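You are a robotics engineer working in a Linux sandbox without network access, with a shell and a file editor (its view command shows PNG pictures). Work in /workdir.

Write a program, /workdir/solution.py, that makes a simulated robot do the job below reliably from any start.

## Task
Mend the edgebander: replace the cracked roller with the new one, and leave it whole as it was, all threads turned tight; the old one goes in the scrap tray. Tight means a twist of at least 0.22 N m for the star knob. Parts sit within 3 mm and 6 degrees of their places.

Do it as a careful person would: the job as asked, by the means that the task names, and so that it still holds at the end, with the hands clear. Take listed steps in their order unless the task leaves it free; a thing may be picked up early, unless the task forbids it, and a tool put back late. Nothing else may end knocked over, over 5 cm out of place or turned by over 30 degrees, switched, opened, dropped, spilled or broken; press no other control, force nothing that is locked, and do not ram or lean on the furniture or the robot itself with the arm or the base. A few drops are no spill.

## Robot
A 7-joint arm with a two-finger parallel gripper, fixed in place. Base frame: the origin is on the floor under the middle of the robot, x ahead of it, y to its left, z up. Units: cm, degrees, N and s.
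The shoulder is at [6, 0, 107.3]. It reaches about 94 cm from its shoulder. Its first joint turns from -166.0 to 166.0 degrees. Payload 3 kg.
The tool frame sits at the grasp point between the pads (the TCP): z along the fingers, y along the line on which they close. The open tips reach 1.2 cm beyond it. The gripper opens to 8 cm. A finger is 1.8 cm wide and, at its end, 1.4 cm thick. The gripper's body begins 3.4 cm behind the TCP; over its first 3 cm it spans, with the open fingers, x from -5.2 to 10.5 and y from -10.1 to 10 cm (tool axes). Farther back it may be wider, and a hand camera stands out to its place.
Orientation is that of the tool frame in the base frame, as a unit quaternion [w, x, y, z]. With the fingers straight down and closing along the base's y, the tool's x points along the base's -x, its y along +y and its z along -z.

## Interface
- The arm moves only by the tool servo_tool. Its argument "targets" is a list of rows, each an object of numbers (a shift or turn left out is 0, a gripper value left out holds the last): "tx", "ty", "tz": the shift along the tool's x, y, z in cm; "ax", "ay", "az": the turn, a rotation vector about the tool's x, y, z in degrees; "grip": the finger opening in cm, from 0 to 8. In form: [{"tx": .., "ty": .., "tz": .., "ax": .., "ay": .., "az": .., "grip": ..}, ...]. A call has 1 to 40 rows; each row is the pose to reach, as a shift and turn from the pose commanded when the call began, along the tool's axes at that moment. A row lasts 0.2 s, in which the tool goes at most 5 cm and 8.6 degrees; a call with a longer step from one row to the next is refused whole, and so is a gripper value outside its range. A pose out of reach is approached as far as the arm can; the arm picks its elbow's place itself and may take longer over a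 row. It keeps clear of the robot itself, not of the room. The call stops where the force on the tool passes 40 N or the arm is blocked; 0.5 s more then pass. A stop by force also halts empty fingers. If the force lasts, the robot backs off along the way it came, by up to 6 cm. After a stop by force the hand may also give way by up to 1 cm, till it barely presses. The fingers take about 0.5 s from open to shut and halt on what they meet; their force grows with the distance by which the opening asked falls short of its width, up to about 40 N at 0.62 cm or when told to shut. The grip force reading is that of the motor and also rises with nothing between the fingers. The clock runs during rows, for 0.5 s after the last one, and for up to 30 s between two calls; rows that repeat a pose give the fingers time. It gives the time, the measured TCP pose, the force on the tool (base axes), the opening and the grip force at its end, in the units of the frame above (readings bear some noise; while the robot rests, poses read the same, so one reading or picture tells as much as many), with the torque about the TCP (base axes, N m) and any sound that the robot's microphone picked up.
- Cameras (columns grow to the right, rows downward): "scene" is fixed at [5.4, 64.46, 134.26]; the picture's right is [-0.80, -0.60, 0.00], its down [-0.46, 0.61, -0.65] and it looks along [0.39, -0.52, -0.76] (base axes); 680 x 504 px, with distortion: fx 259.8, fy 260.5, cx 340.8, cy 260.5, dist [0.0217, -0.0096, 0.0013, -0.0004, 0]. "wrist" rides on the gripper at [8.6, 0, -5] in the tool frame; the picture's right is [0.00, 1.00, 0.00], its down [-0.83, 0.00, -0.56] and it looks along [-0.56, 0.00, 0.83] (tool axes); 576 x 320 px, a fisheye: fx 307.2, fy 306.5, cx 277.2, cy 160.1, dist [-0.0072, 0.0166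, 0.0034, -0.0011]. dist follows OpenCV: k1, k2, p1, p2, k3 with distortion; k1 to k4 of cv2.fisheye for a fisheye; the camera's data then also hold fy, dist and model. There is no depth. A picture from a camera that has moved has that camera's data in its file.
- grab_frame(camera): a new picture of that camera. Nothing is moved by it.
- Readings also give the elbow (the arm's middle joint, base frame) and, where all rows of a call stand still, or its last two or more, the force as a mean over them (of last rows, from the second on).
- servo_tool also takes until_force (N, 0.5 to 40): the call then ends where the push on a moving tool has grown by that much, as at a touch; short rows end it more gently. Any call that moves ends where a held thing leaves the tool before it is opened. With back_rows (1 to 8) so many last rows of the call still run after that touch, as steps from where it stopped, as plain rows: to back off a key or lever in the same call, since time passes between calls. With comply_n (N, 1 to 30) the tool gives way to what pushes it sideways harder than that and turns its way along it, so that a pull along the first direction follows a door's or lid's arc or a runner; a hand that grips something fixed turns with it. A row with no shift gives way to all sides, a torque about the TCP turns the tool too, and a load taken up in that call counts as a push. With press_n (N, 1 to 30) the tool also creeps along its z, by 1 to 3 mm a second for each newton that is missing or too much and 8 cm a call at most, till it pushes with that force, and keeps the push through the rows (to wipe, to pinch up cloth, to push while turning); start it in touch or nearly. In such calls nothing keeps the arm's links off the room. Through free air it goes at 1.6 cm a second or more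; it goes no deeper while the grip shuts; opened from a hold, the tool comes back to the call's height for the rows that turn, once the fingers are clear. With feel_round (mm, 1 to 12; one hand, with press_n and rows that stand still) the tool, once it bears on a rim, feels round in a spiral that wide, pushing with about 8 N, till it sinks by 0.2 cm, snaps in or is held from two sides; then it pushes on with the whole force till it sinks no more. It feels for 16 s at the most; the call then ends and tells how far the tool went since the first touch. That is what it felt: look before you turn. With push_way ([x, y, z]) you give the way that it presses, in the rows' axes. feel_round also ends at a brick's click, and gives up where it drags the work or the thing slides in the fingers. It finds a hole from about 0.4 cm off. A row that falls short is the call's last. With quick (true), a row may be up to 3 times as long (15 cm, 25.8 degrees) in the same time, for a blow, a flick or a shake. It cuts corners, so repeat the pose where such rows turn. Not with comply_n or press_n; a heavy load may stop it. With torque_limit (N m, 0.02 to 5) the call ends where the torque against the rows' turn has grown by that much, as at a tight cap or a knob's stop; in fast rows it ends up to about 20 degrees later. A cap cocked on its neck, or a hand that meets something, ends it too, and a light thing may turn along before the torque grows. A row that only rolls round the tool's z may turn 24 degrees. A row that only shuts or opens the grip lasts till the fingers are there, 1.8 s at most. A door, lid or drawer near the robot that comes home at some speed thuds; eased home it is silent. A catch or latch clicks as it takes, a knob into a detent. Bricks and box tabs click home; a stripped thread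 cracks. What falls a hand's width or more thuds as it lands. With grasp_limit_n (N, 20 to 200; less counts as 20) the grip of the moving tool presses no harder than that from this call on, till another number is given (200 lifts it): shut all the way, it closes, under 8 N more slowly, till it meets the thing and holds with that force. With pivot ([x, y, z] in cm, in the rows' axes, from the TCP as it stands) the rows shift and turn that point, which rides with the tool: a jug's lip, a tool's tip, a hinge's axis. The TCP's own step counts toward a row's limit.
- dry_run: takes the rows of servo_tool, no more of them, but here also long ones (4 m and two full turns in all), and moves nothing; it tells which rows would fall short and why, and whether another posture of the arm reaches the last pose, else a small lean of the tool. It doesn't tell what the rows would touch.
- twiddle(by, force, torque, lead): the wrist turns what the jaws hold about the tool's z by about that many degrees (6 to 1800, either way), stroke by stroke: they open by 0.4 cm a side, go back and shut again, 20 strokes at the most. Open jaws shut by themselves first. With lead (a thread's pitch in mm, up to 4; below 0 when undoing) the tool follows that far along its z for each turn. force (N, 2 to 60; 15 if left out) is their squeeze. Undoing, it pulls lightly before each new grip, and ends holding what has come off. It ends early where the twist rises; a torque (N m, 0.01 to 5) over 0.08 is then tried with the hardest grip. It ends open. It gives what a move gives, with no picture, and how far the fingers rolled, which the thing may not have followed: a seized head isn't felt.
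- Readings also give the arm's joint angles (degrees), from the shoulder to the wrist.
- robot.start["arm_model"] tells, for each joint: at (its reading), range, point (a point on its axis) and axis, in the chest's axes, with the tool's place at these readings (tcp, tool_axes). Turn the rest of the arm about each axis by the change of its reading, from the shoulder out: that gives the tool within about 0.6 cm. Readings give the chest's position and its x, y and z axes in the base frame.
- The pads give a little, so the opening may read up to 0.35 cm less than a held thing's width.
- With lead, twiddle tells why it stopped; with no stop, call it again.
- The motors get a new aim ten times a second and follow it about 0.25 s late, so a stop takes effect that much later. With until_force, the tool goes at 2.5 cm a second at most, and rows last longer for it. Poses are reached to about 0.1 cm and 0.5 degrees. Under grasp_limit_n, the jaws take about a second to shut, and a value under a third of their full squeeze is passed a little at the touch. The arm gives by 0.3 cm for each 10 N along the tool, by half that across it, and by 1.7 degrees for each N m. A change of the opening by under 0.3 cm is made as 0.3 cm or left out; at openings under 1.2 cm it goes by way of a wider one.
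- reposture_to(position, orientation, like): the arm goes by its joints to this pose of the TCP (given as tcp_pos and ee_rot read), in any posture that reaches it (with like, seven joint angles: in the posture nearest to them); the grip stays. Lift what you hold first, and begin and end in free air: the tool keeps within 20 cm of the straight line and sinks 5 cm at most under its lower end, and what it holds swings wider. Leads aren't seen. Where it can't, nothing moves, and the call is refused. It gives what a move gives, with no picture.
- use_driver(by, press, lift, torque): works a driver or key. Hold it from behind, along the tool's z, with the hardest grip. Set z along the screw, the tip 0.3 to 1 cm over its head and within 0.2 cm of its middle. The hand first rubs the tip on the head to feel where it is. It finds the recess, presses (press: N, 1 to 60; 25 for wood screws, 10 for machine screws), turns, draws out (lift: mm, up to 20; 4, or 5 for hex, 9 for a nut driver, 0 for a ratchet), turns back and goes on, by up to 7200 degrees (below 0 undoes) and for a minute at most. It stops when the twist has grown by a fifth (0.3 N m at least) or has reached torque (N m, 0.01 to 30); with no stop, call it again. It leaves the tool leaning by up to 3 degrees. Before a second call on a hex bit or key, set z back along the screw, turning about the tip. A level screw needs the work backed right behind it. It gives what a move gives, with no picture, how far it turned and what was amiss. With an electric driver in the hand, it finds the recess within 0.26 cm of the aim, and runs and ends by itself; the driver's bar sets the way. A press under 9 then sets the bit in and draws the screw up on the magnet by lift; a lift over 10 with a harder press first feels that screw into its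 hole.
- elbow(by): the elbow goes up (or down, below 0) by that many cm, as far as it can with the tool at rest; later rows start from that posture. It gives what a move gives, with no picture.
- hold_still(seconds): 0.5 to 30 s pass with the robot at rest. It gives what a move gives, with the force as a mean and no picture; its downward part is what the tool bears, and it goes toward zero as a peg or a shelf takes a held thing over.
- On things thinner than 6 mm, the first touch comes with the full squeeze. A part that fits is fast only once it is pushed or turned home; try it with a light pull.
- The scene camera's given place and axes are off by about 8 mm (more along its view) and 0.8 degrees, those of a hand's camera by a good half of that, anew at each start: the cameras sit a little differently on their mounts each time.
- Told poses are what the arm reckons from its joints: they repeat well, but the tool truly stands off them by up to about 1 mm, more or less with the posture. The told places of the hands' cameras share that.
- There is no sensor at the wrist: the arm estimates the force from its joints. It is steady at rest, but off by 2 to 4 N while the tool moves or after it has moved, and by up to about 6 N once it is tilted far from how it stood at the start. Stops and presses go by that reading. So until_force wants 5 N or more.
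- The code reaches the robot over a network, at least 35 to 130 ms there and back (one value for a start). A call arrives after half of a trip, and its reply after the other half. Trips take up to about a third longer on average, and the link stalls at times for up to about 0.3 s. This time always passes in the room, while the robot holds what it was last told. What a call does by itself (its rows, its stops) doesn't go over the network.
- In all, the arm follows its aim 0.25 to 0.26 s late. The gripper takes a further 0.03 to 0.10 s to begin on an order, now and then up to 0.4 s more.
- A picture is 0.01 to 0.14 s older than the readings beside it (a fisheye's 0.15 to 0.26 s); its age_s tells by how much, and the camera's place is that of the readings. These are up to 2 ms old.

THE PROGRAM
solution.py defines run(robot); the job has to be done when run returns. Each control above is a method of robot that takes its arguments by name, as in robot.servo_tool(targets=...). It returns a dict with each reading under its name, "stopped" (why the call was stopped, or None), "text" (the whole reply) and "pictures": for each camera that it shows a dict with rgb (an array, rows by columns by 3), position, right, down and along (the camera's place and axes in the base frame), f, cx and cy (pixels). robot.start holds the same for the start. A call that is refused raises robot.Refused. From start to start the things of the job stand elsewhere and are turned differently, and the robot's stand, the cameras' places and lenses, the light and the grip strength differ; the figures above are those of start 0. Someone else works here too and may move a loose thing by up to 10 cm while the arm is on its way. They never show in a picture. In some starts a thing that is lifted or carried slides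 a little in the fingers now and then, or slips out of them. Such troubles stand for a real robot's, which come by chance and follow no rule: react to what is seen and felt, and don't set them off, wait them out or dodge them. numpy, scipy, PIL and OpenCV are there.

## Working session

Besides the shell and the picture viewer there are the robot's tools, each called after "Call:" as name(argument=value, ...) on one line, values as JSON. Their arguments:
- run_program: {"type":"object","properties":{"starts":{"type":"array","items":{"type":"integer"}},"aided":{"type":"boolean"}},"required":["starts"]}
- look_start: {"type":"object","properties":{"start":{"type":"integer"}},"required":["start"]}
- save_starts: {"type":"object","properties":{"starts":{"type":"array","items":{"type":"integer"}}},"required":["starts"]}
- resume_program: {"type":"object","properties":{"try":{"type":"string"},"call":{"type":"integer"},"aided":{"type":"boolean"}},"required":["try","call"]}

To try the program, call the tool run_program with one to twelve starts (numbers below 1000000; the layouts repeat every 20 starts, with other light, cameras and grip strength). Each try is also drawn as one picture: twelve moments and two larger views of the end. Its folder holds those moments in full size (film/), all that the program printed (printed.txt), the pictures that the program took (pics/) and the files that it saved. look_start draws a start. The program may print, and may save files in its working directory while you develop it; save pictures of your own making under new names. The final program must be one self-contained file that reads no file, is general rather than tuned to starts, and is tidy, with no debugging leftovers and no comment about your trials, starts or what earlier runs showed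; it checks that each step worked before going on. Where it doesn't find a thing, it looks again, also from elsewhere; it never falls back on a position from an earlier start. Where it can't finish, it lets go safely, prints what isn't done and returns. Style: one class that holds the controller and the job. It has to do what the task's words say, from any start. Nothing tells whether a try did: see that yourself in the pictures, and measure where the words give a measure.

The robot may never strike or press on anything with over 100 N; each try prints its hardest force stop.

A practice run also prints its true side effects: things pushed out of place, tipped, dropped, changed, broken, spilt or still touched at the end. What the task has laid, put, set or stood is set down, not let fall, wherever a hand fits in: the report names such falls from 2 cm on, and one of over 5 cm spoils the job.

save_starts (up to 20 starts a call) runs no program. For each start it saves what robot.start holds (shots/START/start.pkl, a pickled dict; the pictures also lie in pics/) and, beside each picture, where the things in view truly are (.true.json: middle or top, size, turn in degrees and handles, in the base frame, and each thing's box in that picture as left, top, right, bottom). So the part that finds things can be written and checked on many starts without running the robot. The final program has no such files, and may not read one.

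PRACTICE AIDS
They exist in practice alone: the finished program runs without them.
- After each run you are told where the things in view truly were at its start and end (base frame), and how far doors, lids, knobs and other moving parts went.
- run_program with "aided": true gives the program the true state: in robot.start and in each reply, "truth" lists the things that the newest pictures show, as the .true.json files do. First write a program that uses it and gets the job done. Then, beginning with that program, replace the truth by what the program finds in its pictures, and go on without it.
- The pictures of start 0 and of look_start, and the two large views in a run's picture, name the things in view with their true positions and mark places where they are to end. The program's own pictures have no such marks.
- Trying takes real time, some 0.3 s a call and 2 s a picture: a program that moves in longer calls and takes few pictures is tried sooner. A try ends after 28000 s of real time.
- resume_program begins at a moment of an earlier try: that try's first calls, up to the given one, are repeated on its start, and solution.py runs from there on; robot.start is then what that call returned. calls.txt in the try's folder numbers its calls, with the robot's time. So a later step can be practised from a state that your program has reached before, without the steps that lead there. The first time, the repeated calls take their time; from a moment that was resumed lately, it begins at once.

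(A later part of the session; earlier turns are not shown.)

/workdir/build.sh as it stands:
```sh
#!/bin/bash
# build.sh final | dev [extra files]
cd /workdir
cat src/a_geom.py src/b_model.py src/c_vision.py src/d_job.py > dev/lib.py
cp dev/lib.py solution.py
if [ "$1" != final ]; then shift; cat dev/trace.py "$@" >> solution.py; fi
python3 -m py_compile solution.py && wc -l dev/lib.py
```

```bash
cd /workdir && grep -n "scrap_old_roller" runs/071_start275/log.txt | head; awk '/^scrap_old_roller/{f=1} f' runs/071_start275/log.txt | cut -c1-190 | head -90
```

```text
86:scrap_old_roller []
314:scrap_old_roller []
scrap_old_roller []
find [scrap tray]
      #43 pic 19 wrist
   measure scrap tray 0.99 (2.34 25.96 -1.02 y-34.7 t0.0)
find [cracked roller]
      #44 servo t468  (2.35 25.95 15.58 y0.1 t0.3) o7.99 F[0.6, -1.4, -0.3] Tz0.00 q7 37  
      #45 pic 20 wrist
   measure cracked roller 0.00 (2.37 26.03 7.57 y-0.0 t0.3)
inspect [cracked roller (2.37 26.03 7.57 y-0.0 t0.3)]
      #46 servo t469  (2.35 22.01 15.60 y0.1 t0.3) o7.99 F[0.2, -0.6, -0.4] Tz0.10 q7 34  
      #47 pic 21 wrist
      #48 servo t471  (2.41 30.04 15.65 y-0.0 t0.5) o7.99 F[-0.4, -0.9, -0.4] Tz-0.10 q7 41  
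      #49 pic 22 wrist
   measure cracked roller 0.74 (0.28 9.76 4.70 y104.3 t90.0)
   measure cracked roller 0.79 (0.22 9.73 4.69 y-45.0 t0.0)
   measure cracked roller 0.52 (1.25 7.11 2.11 y-45.0 t0.0)
   measure cracked roller 0.51 (1.17 7.14 2.11 y107.1 t90.0)
   measure cracked roller 0.55 (1.32 7.05 2.11 y113.6 t90.0)
   measure cracked roller 0.74 (0.28 9.76 4.70 y104.3 t90.0)
   measure cracked roller 0.52 (1.26 7.10 2.11 y-45.0 t0.0)
   measure cracked roller 0.79 (0.22 9.73 4.69 y-45.0 t0.0)
   measure cracked roller 0.31 (20.84 32.35 -0.31 y-45.0 t0.0)
   measure cracked roller 0.96 (0.30 9.63 4.58 y-53.1 t4.4)
   measure cracked roller 0.96 (0.30 9.63 4.58 y-53.1 t4.4)
   measure cracked roller 0.81 (0.36 9.57 4.50 y-63.7 t95.5)
   measure cracked roller 0.81 (0.38 9.52 4.46 y-50.0 t95.0)
   recognise cracked roller (0.30 9.63 4.58 y-53.1 t4.4)
      #50 servo t478  (0.28 5.65 15.58 y-0.4 t0.2) o7.99 F[-1.0, 0.0, 0.0] Tz0.07 q7 15  
      #51 servo t480  (0.24 5.59 12.53 y0.2 t0.5) o7.99 F[-0.6, -1.5, -0.2] Tz0.13 q7 17  
      #52 pic 23 wrist
      #53 servo t481  (0.33 13.65 12.59 y-0.0 t0.3) o7.99 F[0.2, -1.4, -0.3] Tz0.02 q7 26  
      #54 pic 24 wrist
   measure cracked roller 0.96 (0.27 9.65 4.55 y-53.1 t4.4)
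   measure cracked roller 0.37 (22.03 37.38 -0.30 y30.9 t90.0)
   measure cracked roller 0.37 (22.23 38.21 -0.29 y-45.0 t0.0)
   measure cracked roller 0.43 (19.24 27.91 -0.30 y20.7 t90.0)
   measure cracked roller 0.45 (0.15 9.76 4.69 y-44.7 t90.0)
   measure cracked roller 0.58 (0.30 9.66 4.66 y-45.0 t0.0)
   measure cracked roller 0.35 (2.00 8.21 2.11 y-44.4 t90.0)
   measure cracked roller 0.38 (2.10 8.16 2.11 y-45.0 t0.0)
   measure cracked roller 0.38 (22.02 37.38 -0.29 y30.7 t90.0)
   measure cracked roller 0.37 (22.22 38.19 -0.29 y-45.0 t0.0)
   recognise cracked roller (0.27 9.65 4.55 y-53.1 t4.4)
pick [cracked roller]
find [cracked roller]
      #55 servo t486  (0.25 9.62 12.57 y-0.0 t0.3) o7.99 F[-0.2, -0.1, 0.2] Tz0.33 q7 21  
      #56 pic 25 wrist
   measure cracked roller 0.88 (0.32 9.62 4.54 y-53.1 t4.4)
   plan_grasp [(0.32 9.62 5.94 y0.0 t0.0) 6.20]
      #58 servo t487  (0.26 9.63 12.56 y-0.0 t0.1) o6.18 F[-0.1, 0.0, 0.2] Tz0.34 q7 21  
      #59 servo t488  (0.26 9.67 11.44 y-0.0 t0.1) o6.18 F[-1.3, -0.6, 1.4] Tz0.13 q7 22  
      #60 pic 26 wrist
   measure cracked roller 0.89 (0.25 9.64 4.53 y-53.1 t4.4)
      #61 servo t490 {'until_force': 8} (0.35 9.66 8.49 y-0.0 t0.1) o6.18 F[-0.3, -0.7, 0.8] Tz0.23 q7 24  
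      #62 pic 27 wrist
   measure cracked roller 0.89 (0.28 9.59 4.50 y-53.1 t4.4)
      #63 servo t493 {'until_force': 8} (0.20 9.57 5.84 y-0.0 t0.5) o6.18 F[-0.1, -1.0, 0.4] Tz0.17 q7 25  
      #64 servo t494  (0.29 9.57 5.86 y-0.0 t0.3) o6.18 F[-0.5, -1.8, 0.5] Tz0.16 q7 26  
      #65 servo t496  (0.29 9.56 5.87 y-0.0 t0.3) o4.21 F[0.0, -2.3, 0.6] Tz0.17 q7 25  
      #66 servo t497 {'until_force': 15} (0.28 9.55 6.88 y-0.0 t0.3) o4.21 F[-1.2, -0.6, -0.5] Tz0.02 q7 25  
park []
set_down [(-6.20 15.00 2.10 y-53.0 t0.8)]
      #68 servo t499 {'until_force': 15} (0.27 9.53 8.10 y-0.0 t0.3) o4.21 F[0.3, -0.9, -2.4] Tz0.08 q7 24  
      #69 servo t501  (-6.11 15.01 8.00 y0.3 t4.4) o4.21 F[0.3, -0.8, -0.9] Tz0.08 q7 28  
      #70 servo t503 {'until_force': 10} (-6.06 15.06 5.05 y-0.2 t3.9) o4.21 F[-0.4, -1.4, 0.2] Tz0.15 q7 31  
      #71 servo t506 {'until_force': 6.0} (-6.03 15.05 3.53 y-0.2 t3.9) o4.21 F[-0.2, -1.7, 1.9] Tz0.29 q7 32 STOP stopped in row 13: the force on the tool changed by as much as was asked; t
      #72 servo t507  (-6.03 15.05 3.53 y-0.2 t3.9) o5.40 F[-0.1, -1.9, 1.7] Tz0.29 q7 32  
      #73 servo t508  (-6.06 14.99 6.54 y-0.2 t3.9) o5.40 F[0.5, -0.2, -0.1] Tz-0.06 q7 30  
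pick [cracked roller]
find [cracked roller]
      #74 servo t511 {'until_force': 15} (-6.04 14.99 10.94 y-0.2 t3.9) o5.40 F[-0.4, -0.1, 0.3] Tz0.11 q7 27  
      #75 servo t512  (-6.04 14.99 10.94 y-0.2 t3.9) o7.99 F[-0.4, -0.1, 0.3] Tz0.11 q7 27  
      #76 servo t513  (-6.11 15.04 11.02 y0.1 t0.3) o7.99 F[-0.3, -0.7, 0.4] Tz0.12 q7 29  
      #77 pic 28 wrist
   measure cracked roller 0.95 (-6.11 15.20 2.11 y-53.3 t0.9)
   plan_grasp [(-6.11 15.20 3.55 y0.0 t0.0) 6.20]
      #79 servo t514  (-6.09 15.04 11.03 y0.1 t0.3) o6.21 F[-0.4, -0.4, 0.3] Tz0.13 q7 28  
      #80 servo t516 {'until_force': 10} (-6.12 15.20 9.11 y0.1 t0.3) o6.21 F[-0.4, -1.2, -0.3] Tz0.08 q7 30  
      #81 pic 29 wrist
   measure cracked roller 0.94 (-6.15 15.20 2.14 y-53.3 t0.9)
      #82 servo t518 {'until_force': 8} (-6.11 15.23 6.02 y-0.3 t0.2) o6.21 F[0.5, -1.4, 0.8] Tz0.12 q7 34  
      #83 pic 30 wrist
   measure cracked roller 0.80 (-6.18 15.17 2.16 y-53.3 t0.9)
      #84 servo t521 {'until_force': 8} (-6.21 15.16 3.61 y0.2 t0.2) o6.21 F[0.3, 0.0, 0.1] Tz0.19 q7 36  
      #85 servo t523  (-6.21 15.15 3.61 y0.2 t0.2) o4.19 F[0.4, 0.2, 0.2] Tz0.20 q7 35  
      #86 servo t524 {'until_force': 15} (-6.21 15.13 4.63 y0.2 t0.2) o4.19 F[-0.1, -0.9, -0.9] Tz0.11 q7 35  
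      #87 servo t526 {'until_force': 15} (-6.28 15.16 7.91 y0.2 t0.2) o4.16 F[0.1, -1.3, -0.7] Tz0.06 q7 32  
      #88 servo t528  (-3.88 18.12 7.93 y-0.3 t0.1) o4.16 F[0.5, -1.8, -1.4] Tz0.06 q7 35  
      #89 servo t530  (2.35 25.96 7.99 y0.1 t0.3) o4.16 F[0.6, -1.6, -0.1] Tz0.16 q7 39  
      #90 servo t532 {'until_force': 10} (2.27 25.93 5.07 y0.1 t0.2) o4.16 F[-0.4, -0.6, -0.6] Tz-0.04 q7 40  
```

View /workdir/runs/071_start275/film.png

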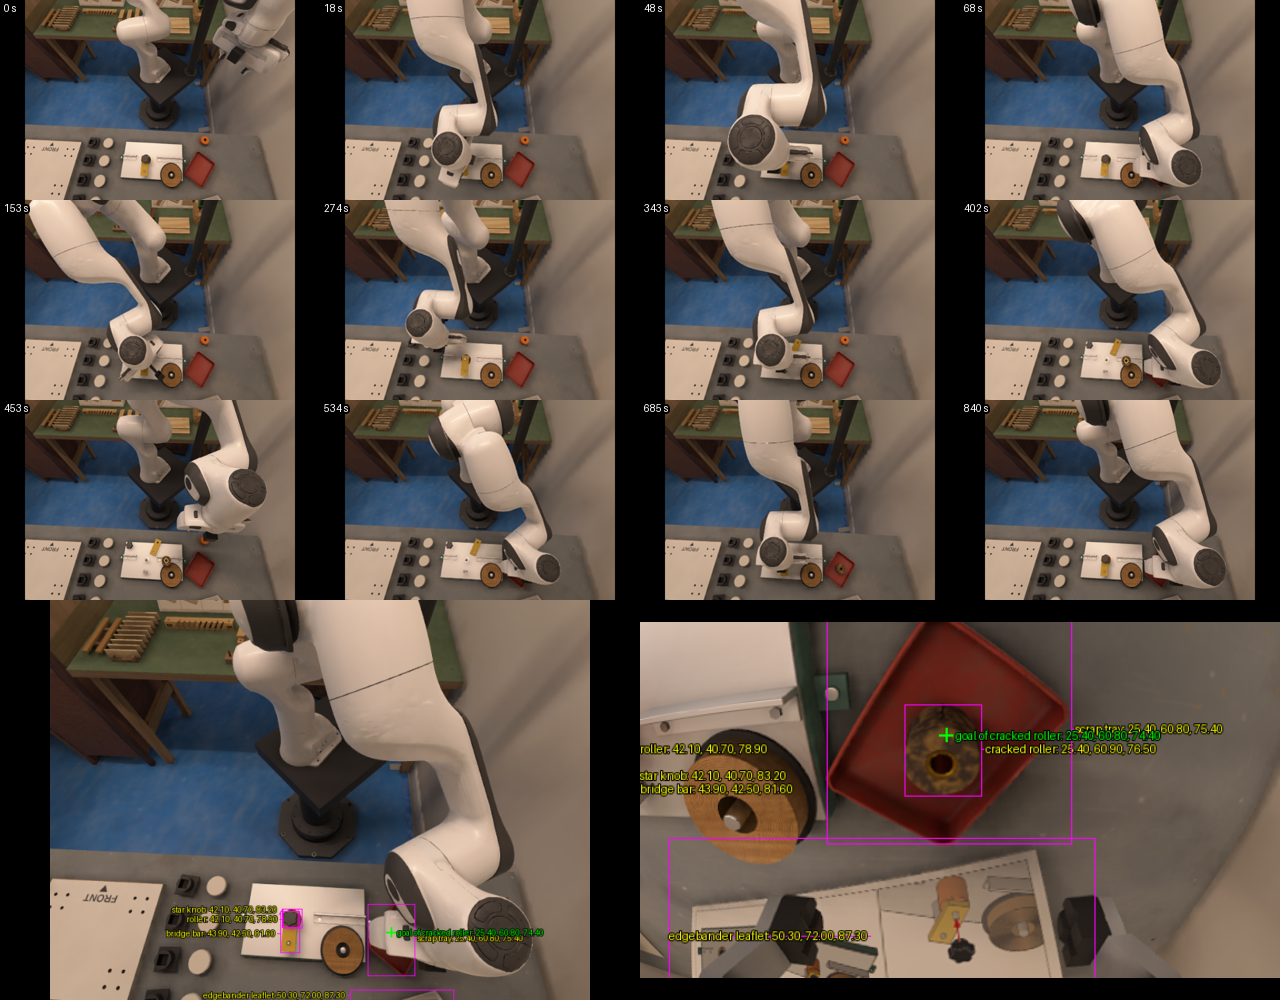

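```bash
cd /workdir && ./build.sh dev && awk 'length>120' dev/lib.py; cat runs/070_start274/printed.txt; cat runs/070_start730021/printed.txt
```

```text
1200 dev/lib.py
The edgebander is mended.
Setback in the step 'put the cracked roller in the scrap tray': the cracked roller slipped out of the fingers.
Setback in the step 'fit the new roller': the new roller is no longer where it was.
Setback in the step 'fit the bridge bar': the bridge bar slipped out of the fingers.
The edgebander is mended.
```

Call:
run_program(starts=[274,730021,275])

```text
start 274: the program ran to its end; ended at 585 s after 251 calls; force stops 2, the hardest at 40 N; side effects: none; picture: runs/072_start274/film.png
truly, at the start (base frame, cm): roller middle [29.6, 42.9, 76.1], turned -10.0 degrees; bridge bar middle [47.4, 24.8, 81.6], turned -45.0 degrees; star knob middle [45.7, 23.1, 83.2], turned -45.0 degrees; cracked roller middle [45.7, 23.1, 78.9], turned -45.0 degrees; scrap top [17.7, 51.6, 74.4], turned -45.0 degrees; screw foot middle [55.4, 3.3, 75.6], turned -45.0 degrees; screw foot middle [61.4, 9.4, 75.6], turned -45.0 degrees; leg socket middle [61.3, -2.6, 75.7], turned -51.0 degrees; leg socket middle [67.3, 3.4, 75.7], turned -47.0 degrees; screw foot middle [67.4, 15.4, 75.6], turned -45.0 degrees; leg socket middle [73.3, 9.4, 75.7], turned -43.0 degrees
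truly, at the end (base frame, cm): roller middle [29.6, 42.9, 76.1], turned -10.0 degrees; bridge bar middle [38.6, 30.3, 78.4], turned -135.0 degrees; star knob middle [48.1, 12.0, 77.5], turned 165.0 degrees; cracked roller middle [17.7, 51.7, 76.5], turned -45.0 degrees; scrap top [17.7, 51.6, 74.4], turned -45.0 degrees; edgebander leaflet middle [42.1, 59.3, 87.3], turned -53.0 degrees; scrap tray middle [17.7, 51.6, 75.4], turned -45.0 degrees; screw foot middle [61.4, 9.4, 75.6], turned -45.0 degrees; screw foot middle [55.4, 3.3, 75.6], turned -45.0 degrees; screw foot middle [67.4, 15.4, 75.6], turned -45.0 degrees; screw foot middle [73.4, 21.4, 75.6], turned -45.0 degrees; leg socket middle [67.3, 3.4, 75.7], turned -47.0 degrees; leg socket middle [61.3, -2.6, 75.7], turned -51.0 degrees
Setback in the step 'take off the bridge bar': the bridge bar slipped out of the fingers.
Setback in the step 'take off the bridge bar': the bridge bar lay too close to something.
Setback in the step 'take off the bridge bar': the bridge bar lay too close to something.
Setback in the step 'take off the bridge bar': the bridge bar lay too close to something.
Setback in the step 'take off the bridge bar': the bridge bar lay too close to something.
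Setback in the step 'take off the bridge bar': the bridge bar lay too close to something.
Setback in the step 'take off the bridge bar': the bridge bar lay too close to something.
Setback in the step 'take off the bridge bar': the bridge bar lay too close to something.
Not done: take off the bridge bar; put the cracked roller in the scrap tray; fit the new roller; fit the bridge bar; screw the star knob tight; see that the cracked roller is still in the tray.

start 730021: the program ran to its end; ended at 692 s after 232 calls; force stops 1, the hardest at 40 N; side effects: none; picture: runs/072_start730021/film.png
truly, at the start (base frame, cm): roller middle [12.5, 42.8, 76.1], turned -105.0 degrees; bridge bar middle [36.8, 35.4, 81.6], turned -45.0 degrees; star knob middle [35.1, 33.7, 83.2], turned -45.0 degrees; cracked roller middle [35.1, 33.7, 78.9], turned -45.0 degrees; scrap top [7.1, 62.2, 74.4], turned -45.0 degrees; edgebander leaflet middle [37.1, 76.5, 87.3], turned -35.0 degrees; screw foot middle [56.8, 26.0, 75.6], turned -45.0 degrees; screw foot middle [50.8, 19.9, 75.6], turned -45.0 degrees; screw foot middle [62.8, 32.0, 75.6], turned -45.0 degrees; screw foot middle [44.8, 13.9, 75.6], turned -45.0 degrees; scrap tray middle [7.1, 62.2, 75.4], turned -45.0 degrees
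truly, at the end (base frame, cm): roller middle [35.0, 33.6, 78.9], turned -90.0 degrees; bridge bar middle [36.8, 35.4, 81.6], turned -45.0 degrees; star knob middle [35.1, 33.7, 83.2], turned 132.0 degrees; cracked roller middle [7.1, 62.2, 76.5], turned -45.0 degrees; scrap top [7.1, 62.2, 74.4], turned -45.0 degrees; scrap tray middle [7.1, 62.2, 75.4], turned -45.0 degrees; edgebander leaflet middle [37.1, 76.5, 87.3], turned -35.0 degrees
The edgebander is mended.

start 275: the program ran to its end; ended at 680 s after 233 calls; force stops 0; side effects: none; picture: runs/072_start275/film.png
truly, at the start (base frame, cm): roller middle [13.6, 53.7, 76.1], turned 152.0 degrees; bridge bar middle [43.9, 42.5, 81.6], turned -45.0 degrees; star knob middle [42.1, 40.7, 83.2], turned -45.0 degrees; cracked roller middle [42.1, 40.7, 78.9], turned -45.0 degrees; scrap top [25.4, 60.8, 74.4], turned 10.0 degrees
truly, at the end (base frame, cm): roller middle [42.1, 40.7, 78.9], turned 152.0 degrees; bridge bar middle [43.9, 42.5, 81.6], turned -45.0 degrees; star knob middle [42.1, 40.7, 83.2], turned 129.0 degrees; cracked roller middle [25.4, 60.8, 76.5], turned -45.0 degrees; scrap top [25.4, 60.8, 74.4], turned 10.0 degrees; scrap tray middle [25.4, 60.8, 75.4], turned 10.0 degrees; edgebander leaflet middle [50.3, 72.0, 87.3], turned -29.0 degrees
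The edgebander is mended.
```

View /workdir/runs/072_start274/film.png

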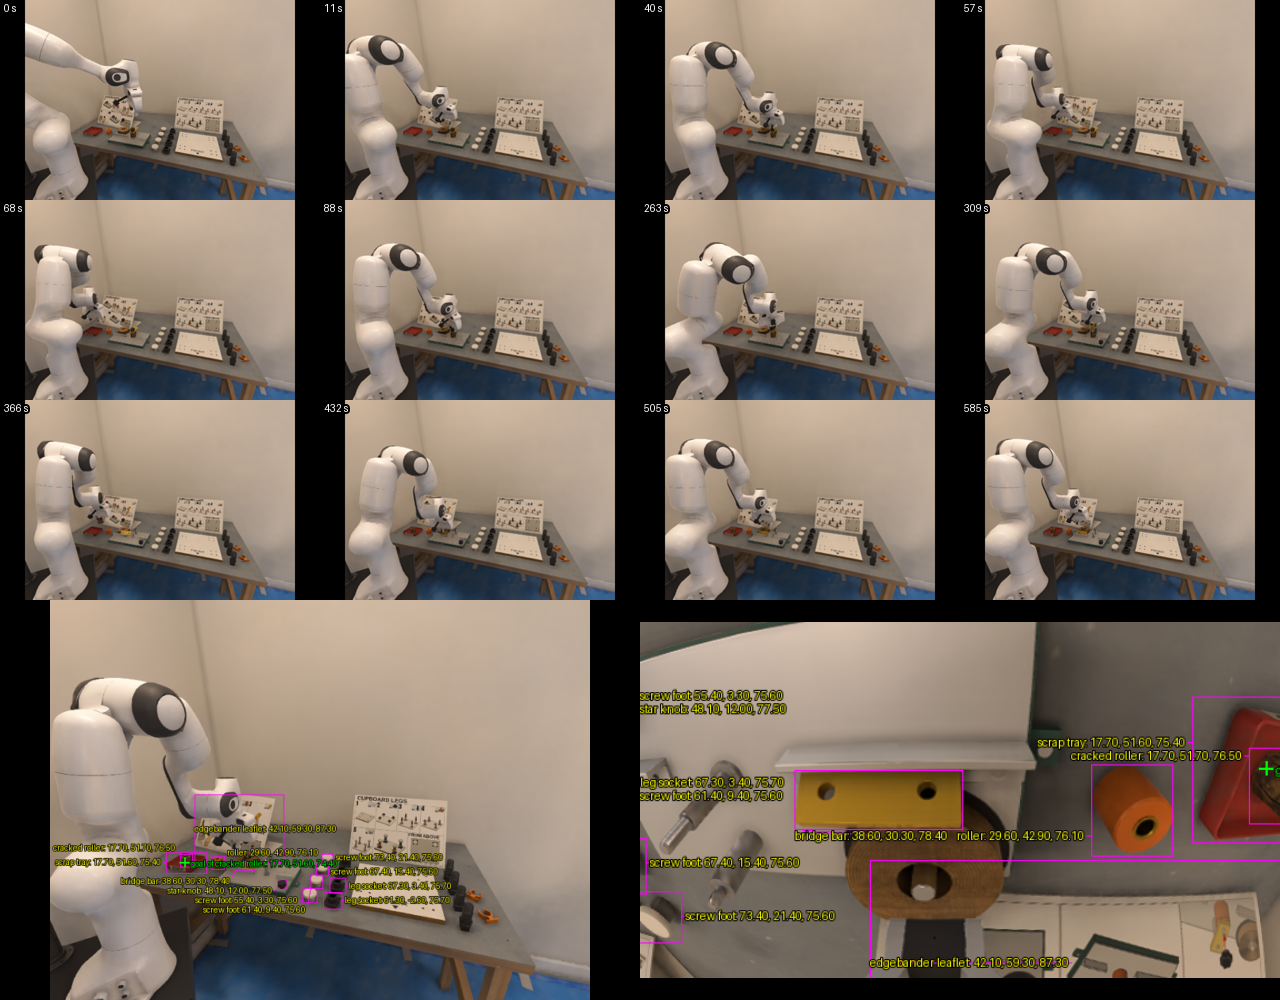

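```bash
cd /workdir && awk '/^take_off \[bridge/{f=1} f' runs/072_start274/log.txt | grep -v "dry \|   measure" | cut -c1-200 | head -170
```

```text
take_off [bridge bar]
find [bridge bar]
      #77 servo t291  (-6.17 -9.50 13.17 y-0.0 t0.2) o7.99 F[-0.4, -1.5, -0.4] Tz0.00 q7 -29  
      #78 servo t293  (2.53 0.01 13.30 y-0.2 t0.2) o7.99 F[-0.4, -1.5, 0.5] Tz-0.06 q7 -4  
      #79 pic 21 wrist
   plan_grasp [(2.51 -0.02 6.11 y0.1 t0.0) 5.20]
pick [bridge bar]
find [bridge bar]
      #81 pic 22 wrist
   plan_grasp [(2.51 -0.02 6.10 y0.0 t0.0) 5.20]
      #83 servo t294  (2.51 -0.01 13.30 y-0.2 t0.2) o5.21 F[-0.4, -1.5, 0.4] Tz-0.06 q7 -4  
      #84 servo t296  (2.53 -0.02 11.59 y0.2 t0.3) o5.21 F[-0.3, -0.5, 0.5] Tz0.05 q7 -1  
      #85 pic 23 wrist
      #86 servo t298 {'until_force': 8} (2.51 -0.01 8.56 y0.2 t0.3) o5.21 F[-0.1, 0.0, 0.1] Tz0.01 q7 5  
      #87 pic 24 wrist
      #88 servo t300 {'until_force': 8} (2.58 -0.07 6.08 y-0.3 t0.3) o5.21 F[-0.7, -0.8, 1.0] Tz0.01 q7 8  
      #89 servo t301  (2.57 0.06 6.12 y0.2 t0.2) o5.21 F[-0.1, -1.0, 1.0] Tz0.00 q7 8  
      #90 servo t302  (2.48 -0.08 6.02 y0.2 t0.2) o5.21 F[-0.4, -0.6, 0.7] Tz0.07 q7 8  
      #91 servo t303  (2.55 0.03 6.10 y-0.3 t0.3) o5.21 F[0.0, -0.7, 0.1] Tz0.00 q7 8  
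      #92 servo t305  (2.55 0.03 6.11 y-0.3 t0.3) o3.12 F[0.0, -0.7, 0.1] Tz-0.01 q7 8  
      #93 servo t307 {'until_force': 15} (2.55 -0.04 9.21 y-0.3 t0.3) o3.12 F[-0.1, -0.2, 0.2] Tz-0.01 q7 3  
park []
set_down [(-6.20 4.00 0.50 y-19.7 t0.3)]
      #95 servo t309 {'until_force': 15} (2.50 -0.00 10.01 y-0.3 t0.3) o3.10 F[0.3, -0.9, -0.6] Tz0.00 q7 2  
      #96 servo t311  (-5.61 3.72 9.95 y-19.0 t0.2) o0.00 F[-0.6, -0.7, 0.5] Tz-0.06 q7 5 STOP stopped in row 7: the held thing left the tool; the commanded pose is now the measured one 
      #97 servo t312  (-5.63 3.74 9.97 y-19.0 t0.1) o3.19 F[-0.5, -1.0, 0.8] Tz-0.15 q7 5  
SETBACK in set_down : the bridge bar slipped out of the fingers
let_go []
      #98 servo t313 {'until_force': 15} (-5.65 3.74 11.99 y-19.0 t0.1) o3.19 F[-0.1, -0.5, 1.3] Tz-0.18 q7 -2  
take_off [bridge bar]
find [bridge bar]
      #99 servo t315  (-5.67 3.81 16.98 y-19.0 t0.1) o3.19 F[-0.6, -0.7, -0.7] Tz-0.15 q7 -8  
      #100 servo t316  (-5.66 3.80 16.99 y-19.0 t0.1) o7.99 F[-0.6, -0.7, -0.7] Tz-0.15 q7 -8  
      #101 servo t317  (-5.63 3.62 17.00 y0.2 t0.1) o7.99 F[-0.2, -0.8, -0.5] Tz-0.02 q7 -26  
      #102 pic 25 wrist
inspect [bridge bar (-5.62 3.72 9.02 y-18.7 t0.3)]
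      #103 servo t319  (-5.61 -0.25 17.01 y-0.3 t0.0) o7.99 F[-1.2, -1.1, -0.1] Tz-0.09 q7 -28  
      #104 pic 26 wrist
      #105 servo t320  (-5.68 7.75 17.06 y0.1 t0.1) o7.99 F[0.0, -0.3, 0.6] Tz0.01 q7 -22  
      #106 pic 27 wrist
   recognise bridge bar (1.80 7.31 1.40 y-77.7 t40.0)
      #107 servo t327  (1.86 3.28 17.01 y0.1 t0.2) o7.99 F[-0.3, -1.4, 0.4] Tz-0.11 q7 -12  
      #108 servo t329  (1.78 3.35 11.00 y0.1 t0.2) o7.99 F[-0.7, -0.7, 0.8] Tz-0.07 q7 0  
      #109 pic 28 wrist
      #110 servo t330  (1.84 11.37 11.04 y-0.0 t0.3) o7.99 F[-2.1, -0.6, 1.1] Tz-0.19 q7 10  
      #111 pic 29 wrist
   recognise bridge bar (1.70 7.29 1.39 y-75.5 t40.0)
   plan_grasp none
scrap_old_roller []
find [scrap tray]
      #112 servo t340  (0.49 39.92 10.99 y-0.0 t0.3) o7.99 F[-1.1, -0.9, 1.0] Tz0.09 q7 52  
      #113 pic 30 wrist
find [cracked roller]
      #114 servo t344  (-0.06 -0.01 10.96 y0.1 t0.3) o7.99 F[0.2, -1.2, 0.6] Tz-0.06 q7 -6  
      #115 pic 31 wrist
pick [cracked roller]
find [cracked roller]
      #116 pic 32 wrist
   plan_grasp [(0.01 -0.02 3.96 y0.0 t0.0) 6.20]
      #118 servo t345  (-0.06 0.00 10.97 y0.1 t0.3) o6.19 F[0.3, -1.2, 0.7] Tz-0.06 q7 -6  
      #119 servo t346 {'until_force': 10} (0.04 -0.01 9.53 y0.1 t0.3) o6.19 F[-0.1, 0.4, 1.7] Tz-0.05 q7 -2  
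      #120 pic 33 wrist
      #121 servo t349 {'until_force': 8} (0.00 -0.02 6.44 y0.1 t0.2) o6.19 F[-0.5, -0.2, 1.0] Tz-0.01 q7 4  
      #122 pic 34 wrist
      #123 servo t352 {'until_force': 8} (0.06 -0.03 3.99 y0.1 t0.3) o6.19 F[-1.0, -1.3, 1.3] Tz-0.09 q7 8  
      #124 servo t352  (-0.03 -0.05 4.01 y-0.5 t0.3) o6.19 F[-0.9, -1.2, 0.3] Tz-0.09 q7 8  
      #125 servo t353  (-0.03 -0.07 4.01 y0.1 t0.3) o6.19 F[-0.7, -1.0, 0.9] Tz0.02 q7 8  
      #126 servo t354  (0.04 0.07 3.99 y0.1 t0.6) o6.19 F[0.2, -0.8, 0.4] Tz-0.06 q7 9  
      #127 servo t356  (0.04 0.07 4.00 y0.1 t0.6) o4.20 F[0.3, -0.8, 0.4] Tz-0.07 q7 9  
      #128 servo t360 {'until_force': 15} (0.00 0.08 11.34 y0.1 t0.6) o4.20 F[-0.6, -0.2, -0.8] Tz-0.08 q7 -6  
      #129 servo t361 {'until_force': 15} (0.04 0.02 12.14 y0.1 t0.6) o4.20 F[-0.5, -1.5, -0.6] Tz-0.04 q7 -8  
      #130 servo t366  (0.41 30.04 12.25 y0.4 t0.3) o4.20 F[0.5, -0.8, 0.1] Tz-0.22 q7 36  
      #131 servo t370 {'until_force': 10} (0.41 30.08 6.29 y-0.5 t0.3) o4.20 F[0.2, -0.3, -0.3] Tz-0.09 q7 47  
      #132 servo t372  (0.45 40.02 6.35 y-0.0 t0.1) o4.20 F[-0.2, -0.9, -0.6] Tz-0.12 q7 57  
      #133 servo t373 {'until_force': 10} (0.53 40.01 5.09 y-0.0 t0.2) o4.20 F[-0.8, -0.7, -0.2] Tz-0.01 q7 58  
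      #134 pic 35 wrist
set_down [(0.51 40.04 0.03 y-0.1 t0.6)]
      #135 servo t375 {'until_force': 10} (0.63 40.12 2.98 y0.3 t0.0) o4.20 F[-1.0, -0.4, 0.4] Tz-0.07 q7 60  
      #136 servo t378 {'until_force': 6.0} (0.67 40.09 1.63 y0.3 t0.0) o4.20 F[-1.2, -0.8, 0.8] Tz-0.12 q7 62 STOP stopped in row 13: the force on the tool changed by as much as was asked; the command
      #137 servo t379  (0.67 40.09 1.63 y0.3 t0.0) o5.40 F[-0.8, -0.5, 0.1] Tz-0.11 q7 62  
      #138 servo t380  (0.67 40.03 4.59 y0.3 t0.1) o5.40 F[0.3, -0.6, -0.3] Tz-0.15 q7 59  
find [scrap tray]
      #139 servo t384 {'until_force': 15} (0.60 40.06 11.03 y0.3 t0.0) o5.40 F[-0.6, -1.1, -0.3] Tz-0.10 q7 52  
      #140 servo t385  (0.60 40.06 11.02 y0.3 t0.0) o7.99 F[-0.5, -1.1, -0.3] Tz-0.10 q7 52  
      #141 pic 36 wrist
find [cracked roller]
      #142 pic 37 wrist
pick [bridge bar]
find [bridge bar]
      #143 servo t388  (1.71 7.32 11.11 y0.1 t0.3) o7.99 F[0.0, -0.2, -0.3] Tz-0.11 q7 6  
      #144 pic 38 wrist
   plan_grasp none
draw_clear [bridge bar]
      #146 servo t392  (1.71 7.33 11.10 y0.1 t0.3) o0.00 F[0.1, -0.2, -0.5] Tz-0.11 q7 6  
      #147 servo t394  (1.71 7.30 11.09 y29.8 t0.3) o0.00 F[-0.2, 0.3, 0.7] Tz-0.04 q7 -23  
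      #148 servo t397 {'until_force': 10} (1.65 7.33 5.50 y29.8 t0.1) o0.00 F[-1.0, -0.8, 0.4] Tz-0.08 q7 -12  
      #149 servo t400 {'until_force': 6.0} (1.60 7.26 4.37 y29.8 t0.1) o0.00 F[-0.8, -0.6, 2.3] Tz-0.04 q7 -10 STOP stopped in row 10: the force on the tool changed by as much as was asked; the comman
      #150 servo t403 {'press_n': 8, 'push_way': [0.0012183277301589638, -0.0015864267487957712, 0.9999979994618555]} (-0.64 5.08 3.41 y29.8 t0.3) o0.00 F[0.4, -0.2, 0.9] Tz-0.10 q7 -12 STOP stopped i
      #151 servo t404  (-0.66 5.15 6.35 y29.8 t0.3) o0.00 F[-0.2, -0.9, 0.4] Tz-0.03 q7 -18  
SETBACK in pick : the bridge bar lay too close to something
let_go []
      #152 servo t407 {'until_force': 15} (-0.65 5.10 10.99 y29.8 t0.3) o0.00 F[-0.8, -1.2, -0.4] Tz-0.16 q7 -30  
take_off [bridge bar]
find [bridge bar]
      #153 servo t408  (-0.65 5.11 10.99 y29.8 t0.3) o7.99 F[-0.8, -1.3, -0.3] Tz-0.16 q7 -30  
      #154 servo t410  (1.69 7.29 11.08 y-0.1 t0.1) o7.99 F[0.4, -2.8, -0.1] Tz-0.16 q7 5  
      #155 pic 39 wrist
   plan_grasp none
scrap_old_roller []
find [scrap tray]
      #156 servo t416  (0.48 40.02 11.02 y-0.0 t0.1) o7.99 F[-0.9, -1.2, 0.9] Tz-0.02 q7 52  
      #157 pic 40 wrist
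find [cracked roller]
      #158 pic 41 wrist
pick [bridge bar]
find [bridge bar]
      #159 servo t419  (1.64 7.26 11.06 y-0.0 t0.1) o7.99 F[-1.8, -0.7, 1.1] Tz-0.10 q7 5  
      #160 pic 42 wrist
   plan_grasp none
draw_clear [bridge bar]
      #162 servo t423  (1.64 7.27 11.06 y-0.0 t0.1) o0.00 F[-1.8, -0.8, 1.1] Tz-0.11 q7 5  
      #163 servo t426 {'until_force': 10} (1.64 7.26 5.48 y-0.0 t0.1) o0.00 F[-0.6, -0.2, 1.0] Tz0.04 q7 17  
      #164 servo t429 {'until_force': 6.0} (1.66 7.26 4.43 y-0.0 t0.2) o0.00 F[-0.3, -1.9, 1.1] Tz0.10 q7 18 STOP stopped in row 10: the force on the tool changed by as much as was asked; the commande
      #165 servo t432 {'press_n': 8, 'push_way': [0.002615603364862754, -0.001078661219327409, 0.9999959975464958]} (-0.70 9.59 4.88 y-0.2 t0.2) o0.00 F[4.0, -1.4, 10.5] Tz-0.10 q7 20  
      #166 servo t433  (-0.82 9.73 7.49 y-0.0 t0.3) o0.00 F[-0.5, -0.7, 1.1] Tz-0.15 q7 14  
SETBACK in pick : the bridge bar lay too close to something
let_go []
      #167 servo t436 {'until_force': 15} (-0.80 9.72 11.01 y-0.0 t0.3) o0.00 F[-0.2, 0.1, 0.1] Tz-0.12 q7 3  
take_off [bridge bar]
find [bridge bar]
      #168 servo t437  (-0.81 9.73 11.00 y-0.0 t0.3) o7.99 F[-0.3, 0.1, 0.1] Tz-0.12 q7 3  
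      #169 servo t438  (1.67 7.17 11.02 y-0.0 t0.3) o7.99 F[-0.7, -0.5, 1.0] Tz-0.05 q7 5  
      #170 pic 43 wrist
inspect [bridge bar (1.65 7.25 1.42 y-75.9 t40.0)]
      #171 servo t440  (1.64 3.30 11.05 y0.1 t0.5) o7.99 F[-1.6, -1.4, -0.3] Tz0.01 q7 0  
      #172 pic 44 wrist
      #173 servo t441  (1.62 11.22 11.01 y0.1 t0.3) o7.99 F[-0.6, -0.6, -0.4] Tz-0.11 q7 9  
      #174 pic 45 wrist
   recognise bridge bar (0.86 9.55 1.38 y-90.3 t40.0)
   plan_grasp none
scrap_old_roller []
find [scrap tray]
      #175 servo t450  (0.47 40.04 10.90 y0.1 t0.3) o7.99 F[0.3, -1.0, 0.5] Tz-0.04 q7 52  
      #176 pic 46 wrist
find [cracked roller]
      #177 pic 47 wrist
pick [bridge bar]
find [bridge bar]
      #178 servo t453  (0.85 9.52 11.04 y0.1 t0.3) o7.99 F[-0.7, 0.3, 0.4] Tz-0.01 q7 7  
      #179 pic 48 wrist
inspect [bridge bar (0.86 9.55 1.38 y-90.3 t40.0)]
      #180 servo t455  (0.87 5.59 11.03 y0.1 t0.4) o7.99 F[-0.3, -0.5, 0.9] Tz-0.09 q7 2  
      #181 pic 49 wrist
      #182 servo t456  (0.94 13.56 11.08 y0.1 t0.2) o7.99 F[0.2, -0.5, 0.8] Tz-0.12 q7 12  
      #183 pic 50 wrist
   recognise bridge bar (0.29 9.46 1.94 y91.7 t125.5)
   plan_grasp none
draw_clear [bridge bar]
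      #185 servo t463  (0.94 13.54 11.08 y0.1 t0.2) o0.00 F[0.1, -0.5, 0.9] Tz-0.12 q7 12  
      #186 servo t464  (0.23 9.49 11.03 y0.1 t0.2) o0.00 F[-1.5, 0.3, 0.5] Tz0.04 q7 5  
      #187 servo t467 {'until_force': 10} (0.34 9.47 6.24 y-0.0 t0.3) o0.00 F[-1.1, -1.3, 1.4] Tz0.02 q7 18  
      #188 servo t470 {'until_force': 6.0} (0.33 9.52 4.70 y-0.0 t0.3) o0.00 F[-1.2, -1.3, 1.6] Tz0.05 q7 21 STOP stopped in row 13: the force on the tool changed by as much as was asked; the commande
      #189 servo t474 {'press_n': 8, 'push_way': [0.004462722260579107, -0.00031018921542134287, 0.9999899938962766]} (0.49 6.25 4.69 y0.1 t0.5) o0.00 F[-5.7, 4.8, 9.0] Tz0.03 q7 16  
      #190 servo t475  (0.32 6.02 7.41 y-0.2 t0.3) o0.00 F[-1.2, -0.6, -0.2] Tz-0.03 q7 11  
SETBACK in pick : the bridge bar lay too close to something
let_go []
      #191 servo t477 {'until_force': 15} (0.30 5.98 11.04 y-0.2 t0.3) o0.00 F[-1.2, 0.3, 0.9] Tz0.05 q7 2  
take_off [bridge bar]
find [bridge bar]
      #192 servo t478  (0.31 6.01 11.04 y-0.1 t0.3) o7.99 F[-0.6, 0.0, 0.3] Tz-0.13 q7 1  
```

```bash
cd /workdir && awk '/#192 servo/{f=1} f' runs/072_start274/log.txt | grep -v "dry \|   measure\|pic " | grep -i "stop\|press_n\|recognise\|plan_grasp" | cut -c1-260; echo; grep -n "STOP" runs/072_start730021/log.txt | grep -v "as much as was asked\|left the tool" | cut -c1-330; ls runs/072_start274/pics | tr '\n' ' '
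```

```text
   plan_grasp none
   plan_grasp none
      #203 servo t498 {'until_force': 6.0} (0.28 9.16 4.72 y-0.3 t0.3) o0.00 F[-0.7, -0.8, 0.2] Tz-0.12 q7 21 STOP stopped in row 12: the force on the tool changed by as much as was asked; the commanded pose now lies on the r 
      #204 servo t500 {'press_n': 8, 'push_way': [-0.004461316088246519, 0.00032009442785601596, 0.9999899970491296]} (0.39 7.54 4.71 y-0.2 t0.1) o0.00 F[-3.0, 2.7, 6.3] Tz-0.09 q7 19  
   plan_grasp none
   plan_grasp none
      #218 servo t525 {'until_force': 6.0} (0.24 9.29 4.72 y0.3 t0.1) o0.00 F[-1.0, -0.7, 2.0] Tz0.03 q7 21 STOP stopped in row 13: the force on the tool changed by as much as was asked; the commanded pose now lies on the r 
      #219 servo t527 {'press_n': 8, 'push_way': [-0.0018442692633130133, -0.0007741130205012322, 0.9999979997079574]} (0.25 10.12 4.72 y0.3 t0.1) o0.00 F[0.4, -1.1, 1.4] Tz-0.16 q7 22 STOP stopped in row 6: the force on the tool passed its limit at 40 N (the 
   plan_grasp none
   plan_grasp none
      #233 servo t551 {'until_force': 6.0} (0.26 9.47 4.71 y-0.2 t0.3) o0.00 F[-1.8, -0.9, 1.9] Tz0.05 q7 22 STOP stopped in row 13: the force on the tool changed by as much as was asked; the commanded pose now lies on the r 
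      #234 servo t553 {'press_n': 8, 'push_way': [-0.00031585154977075564, -0.004459903845192403, 0.9999900046977916]} (-1.00 10.73 3.92 y0.2 t0.1) o0.00 F[0.0, -0.6, 0.7] Tz-0.08 q7 25  
   plan_grasp none
   plan_grasp none
      #248 servo t578 {'until_force': 6.0} (0.09 9.83 4.71 y-0.1 t0.3) o0.00 F[-1.7, -1.9, 1.6] Tz-0.08 q7 23 STOP stopped in row 13: the force on the tool changed by as much as was asked; the commanded pose now lies on the r 
      #249 servo t581 {'press_n': 8, 'push_way': [-0.00522552035476065, 0.0021573249171025627, 0.9999840198154288]} (0.17 13.24 4.68 y-0.3 t0.3) o0.00 F[1.3, -3.7, 10.1] Tz-0.03 q7 28  

91:      #63 twidd t263 {'by': -1080, 'lead': -1.25, 'torque': 1.0} (-0.04 0.08 8.94 y-119.6 t0.7) o3.06 F[-0.6, 0.5, 0.7] Tz-0.01 q7 -201 STOP it has come off its thread and is still held fingers rolled: -540.0 | strokes: 4
311:      #210 servo t490 {'until_force': 7} (0.11 0.04 8.38 y0.0 t0.3) o3.01 F[-1.3, -0.7, 0.1] Tz0.13 q7 -19 STOP stopped in row 13: the force on the tool passed its limit at 40 N (the readings are from after the stop); the  
320:      #219 twidd t674 {'by': 1080, 'lead': 1.25, 'torque': 0.45} (0.04 0.09 7.82 y25.1 t0.5) o4.69 F[-0.2, 0.1, 1.8] Tz0.17 q7 -38 STOP the twist at the wrist rose to the torque asked for fingers rolled: 775.0 | strokes: 7
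000_scene.json 000_scene.png 000_wrist.json 000_wrist.png 001_scene.json 001_scene.png 004_wrist.json 004_wrist.png 008_wrist.json 008_wrist.png 011_wrist.json 011_wrist.png 014_wrist.json 014_wrist.png 017_wrist.json 017_wrist.png 019_wrist.json 019_wrist.png 023_wrist.json 023_wrist.png 033_wrist.json 033_wrist.png 034_scene.json 034_scene.png 037_wrist.json 037_wrist.png 040_wrist.json 040_wrist.png 044_wrist.json 044_wrist.png 045_scene.json 045_scene.png 049_wrist.json 049_wrist.png 051_wrist.json 051_wrist.png 055_wrist.json 055_wrist.png 060_wrist.json 060_wrist.png 063_wrist.json 063_wrist.png 092_wrist.json 092_wrist.png 096_wrist.json 096_wrist.png 098_wrist.json 098_wrist.png 102_wrist.json 102_wrist.png 104_wrist.json 104_wrist.png 120_wrist.json 120_wrist.png 122_wrist.json 122_wrist.png 124_wrist.json 124_wrist.png 128_wrist.json 128_wrist.png 130_wrist.json 130_wrist.png 132_wrist.json 132_wrist.png 134_wrist.json 134_wrist.png 135_wrist.json 135_wrist.png 140_wrist.json 140_wrist.png 142_wrist.json 142_wrist.png 155_wrist.json 155_wrist.png 162_wrist.json 162_wrist.png 163_wrist.json 163_wrist.png 166_wrist.json 166_wrist.png 178_wrist.json 178_wrist.png 180_wrist.json 180_wrist.png 181_wrist.json 181_wrist.png 183_wrist.json 183_wrist.png 194_wrist.json 194_wrist.png 196_wrist.json 196_wrist.png 198_wrist.json 198_wrist.png 200_wrist.json 200_wrist.png 201_wrist.json 201_wrist.png 203_wrist.json 203_wrist.png 206_wrist.json 206_wrist.png 208_wrist.json 208_wrist.png 220_wrist.json 220_wrist.png 222_wrist.json 222_wrist.png 223_wrist.json 223_wrist.png 225_wrist.json 225_wrist.png 236_wrist.json 236_wrist.png 238_wrist.json 238_wrist.png 239_wrist.json 239_wrist.png 241_wrist.json 241_wrist.png 252_wrist.json 252_wrist.png 254_wrist.json 254_wrist.png 255_wrist.json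 255_wrist.png 257_wrist.json 257_wrist.png 267_wrist.json 267_wrist.png 270_wrist.json 270_wrist.png 271_wrist.json 271_wrist.png 273_wrist.json 273_wrist.png 
```

```bash
cd /workdir && cat src/a_geom.py | sed -n 1,160p; cat dev/util.py
```

```text
"""Mend the edgebander: swap its cracked roller for the new one.

The star knob and the bridge bar come off and are parked, the cracked roller goes into
the scrap tray, and new roller, bar and knob go on in the leaflet's order. Things are
found by fitting their outlines to the pictures. Units: cm, degrees, N and s.
"""
from contextlib import suppress
from itertools import product
from types import SimpleNamespace

import cv2
import numpy as np
from scipy.optimize import least_squares
from scipy.spatial.transform import Rotation

UP = np.array([0.0, 0.0, 1.0])


# ---------------------------------------------------------------- poses and shapes

def pose(position=(0, 0, 0), turn=(0, 0, 0)):
    """A 4x4 pose from a position and a rotation vector."""
    matrix = np.eye(4)
    matrix[:3, :3] = Rotation.from_rotvec(np.asarray(turn, float), degrees=True).as_matrix()
    matrix[:3, 3] = position
    return matrix


def level(x=0.0, y=0.0, z=0.0, yaw=0.0):
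    return pose((x, y, z), (0, 0, yaw))


def pitched(angle):
    return pose(turn=(0, angle, 0))


def raised(place, height):
    return pose(height * UP) @ place


def spun(place, yaw):
    """A pose turned about the plumb line through its origin."""
    return level(*place[:3, 3], yaw) @ pose(-place[:3, 3]) @ place


def inverse(matrix):
    return np.linalg.inv(matrix)


def carry(matrix, points):
    return np.asarray(points, float) @ matrix[:3, :3].T + matrix[:3, 3]


def turn_of(matrix):
    return Rotation.from_matrix(matrix[:3, :3]).as_rotvec(degrees=True)


def yaw_of(matrix):
    return float(np.degrees(np.arctan2(matrix[1, 0], matrix[0, 0])))


def tilt_of(matrix):
    return float(np.degrees(np.arccos(np.clip(matrix[2, 2], -1, 1))))


def azimuth_of(matrix):
    return float(np.degrees(np.arctan2(matrix[1, 3], matrix[0, 3])))


def apart(first, second):
    return float(np.linalg.norm(first[:3, 3] - second[:3, 3]))


def as_rows(steps):
    return [dict(zip(("tx", "ty", "tz", "ax", "ay", "az"), map(float, step))) for step in steps]


def wrap(angle, period=360.0):
    return (angle + period / 2) % period - period / 2


def unit(vectors):
    return vectors / (np.linalg.norm(vectors, axis=-1, keepdims=True) + 1e-9)


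def box(xs, ys, zs, radius=0.0):
    """An upright box with corners of that radius, as points and outward normals along its rim."""
    centre, half = np.mean([xs, ys], axis=1), np.ptp([xs, ys], axis=1) / 2 - radius
    corners = centre + half * np.array([(1, -1), (1, 1), (-1, 1), (-1, -1)])
    core, angles = [], []
    for side, (start, end) in enumerate(zip(corners, np.roll(corners, -1, axis=0))):
        count = int(np.clip(np.linalg.norm(end - start) / 0.15, 2, 60))
        bend = np.arange(1, 8) / 8 if radius else []
        core += [*np.linspace(start, end, count), *[end] * len(bend)]
        angles += [side] * count + [side + share for share in bend]
    normals = np.column_stack([function(np.array(angles) * np.pi / 2) for function in (np.cos, np.sin)])
    return SimpleNamespace(rim=core + radius * normals, normals=normals, zs=zs,
                           centre=centre, half=half, radius=radius, lobe=0.0)


def cylinder(centre, radius, zs, lobe=0.0):
    """An upright cylinder; with `lobe`, a six-lobed star whose valleys are that deep."""
    angles = np.linspace(0, 2 * np.pi, 72, endpoint=False)
    radii = radius - lobe * (1 - np.cos(6 * angles)) / 2
    rim = np.column_stack([np.cos(angles), np.sin(angles)]) * radii[:, None] + centre
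    normals = unit(np.roll(rim, -1, axis=0) - np.roll(rim, 1, axis=0))[:, ::-1] * (1, -1)
    return SimpleNamespace(rim=rim, normals=normals, zs=zs,
                           centre=np.array(centre, float), half=np.zeros(2), radius=radius, lobe=lobe)


def distance_to(solids, points):
    """Signed distance of points to the nearest of the (pose, shapes) solids."""
    nearest = np.full(np.shape(points)[:-1], np.inf)
    for place, shapes in solids:
        local = carry(inverse(place), points)
        for shape in shapes:
            flat = np.abs(local[..., :2] - shape.centre) - shape.half
            side = np.linalg.norm(np.maximum(flat, 0), axis=-1) + np.minimum(flat.max(axis=-1), 0) - shape.radius
            if shape.lobe:
                side += shape.lobe * (1 - np.cos(6 * np.arctan2(flat[..., 1], flat[..., 0]))) / 2
            height = np.maximum(shape.zs[0] - local[..., 2], local[..., 2] - shape.zs[1])
            gap = np.hypot(np.maximum(side, 0), np.maximum(height, 0)) + np.minimum(np.maximum(side, height), 0)
            nearest = np.minimum(nearest, gap)
    return nearest


def rim_points(shapes):
    return np.vstack([np.column_stack([shape.rim[::2], np.full(len(shape.rim[::2]), z)])
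                      for shape in shapes for z in shape.zs])


def clearance(place, shapes, solids):
    """The least gap between placed shapes and the solids; below 0 where they overlap."""
    theirs = np.vstack([carry(where, rim_points(parts)) for where, parts in solids])
    return min(distance_to(solids, carry(place, rim_points(shapes))).min(),
               distance_to([(place, shapes)], theirs).min())


def silhouette(shapes, eye):
    """Points on the joint outline of shapes as seen from `eye`, with tangents and outward directions."""
    pieces = []
    for shape in shapes:
        count = len(shape.rim)
        normals = np.column_stack([shape.normals, np.zeros(count)])
        facing = np.sum(shape.normals * (eye[:2] - shape.rim), axis=1) > 0
        for z, sign in zip(shape.zs, (-1, 1)):
            keep = facing != (sign * (eye[2] - z) > 0)
            points = np.column_stack([shape.rim, np.full(count, z)])
            pieces.append((points[keep], np.cross(UP, normals[keep]), normals[keep] + sign * UP))
        heights = np.arange(shape.zs[0] + 0.1, shape.zs[1] - 0.05, 0.15)
        for index in np.flatnonzero(facing != np.roll(facing, -1)):
            pair = [index, (index + 1) % count]
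            points = np.append(shape.rim[pair].mean(axis=0), 0) + heights[:, None] * UP
            pieces.append((points, 0 * points + UP, 0 * points + normals[pair].mean(axis=0)))
    points, tangents, outward = (np.concatenate(column) for column in zip(*pieces))
    rays = points[:, None] + unit(eye - points)[:, None] * np.arange(-3, 3, 0.08)[:, None]
    free = distance_to([(np.eye(4), shapes)], rays).min(axis=1) > -0.012
    return points[free], tangents[free], outward[free]


import pickle, glob, sys, importlib
sys.path.insert(0,'/workdir/dev')
from lib import *
def load(f): return pickle.load(open(f,'rb'))
def tool_of(d):
    q=d['rot']; T=np.eye(4); T[:3,:3]=Rotation.from_quat([q[1],q[2],q[3],q[0]]).as_matrix(); T[:3,3]=d['tcp']; return T
def lview(f, opening=None, mount=None):
    d=load(f); T=tool_of(d)
    v=make_view(d['pic']); v.hand=[(T, fingers(opening or d.get('opening',8)))] if d['pic']['model']=='fisheye' else []; v.raw=d['pic']['rgb']; v.tool=T; v.truth=d.get('truth')
    if mount is not None: v.camera=v.camera@mount
    return v
def draw(v, items, s=2, edges=None):
    im=cv2.resize(v.raw[:,:,::-1],None,fx=s,fy=s,interpolation=cv2.INTER_CUBIC)
    for place,shapes,col in items:
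        for sh in ([shapes] if len(shapes)<4 else [[x] for x in shapes]):
            P=silhouette(sh,carry(inverse(place),v.camera[:3,3]))[0]
            for p in project(v,carry(place,P)):
                if np.abs(p).max()<2000: cv2.circle(im,tuple(((p+.5)*s*4-2).astype(int)),3,col,-1,cv2.LINE_AA,2)
    return im
def grid(ims, out, cols):
    ims=list(ims)
    h=max(i.shape[0] for i in ims); w=max(i.shape[1] for i in ims)
    ims=[cv2.copyMakeBorder(i,0,h-i.shape[0],0,w-i.shape[1],0) for i in ims]
    while len(ims)%cols: ims.append(np.zeros_like(ims[0]))
    cv2.imwrite(out,np.vstack([np.hstack(ims[i:i+cols]) for i in range(0,len(ims),cols)]))
class _R:
    Refused=RuntimeError
    def dry_run(s, **k): return {'text': 'every row is in reach'}
    def __init__(s): s.start=load('/workdir/shots/0/start.pkl')
def state(f):
    "Mender with the state saved beside a picture, and its view"
    d=load(f); m=Mender(_R()); m.reading=dict(m.reading,tcp_pos=d['tcp'],ee_rot=d['rot'],opening=d['opening'])
    m.machine,m.mount,m.places,m.held,m.hold=d['machine'],d['mount'],d['places'],d['held'],d['hold']
    v=lview(f,mount=d['mount'] if d['pic']['model']=='fisheye' else None)
    return m,v
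def pl(m,P):
    P=inverse(m.machine)@P
    return '(%.2f %.2f %.2f y%.1f t%.1f)' % (*P[:3, 3], yaw_of(P), tilt_of(P))
```

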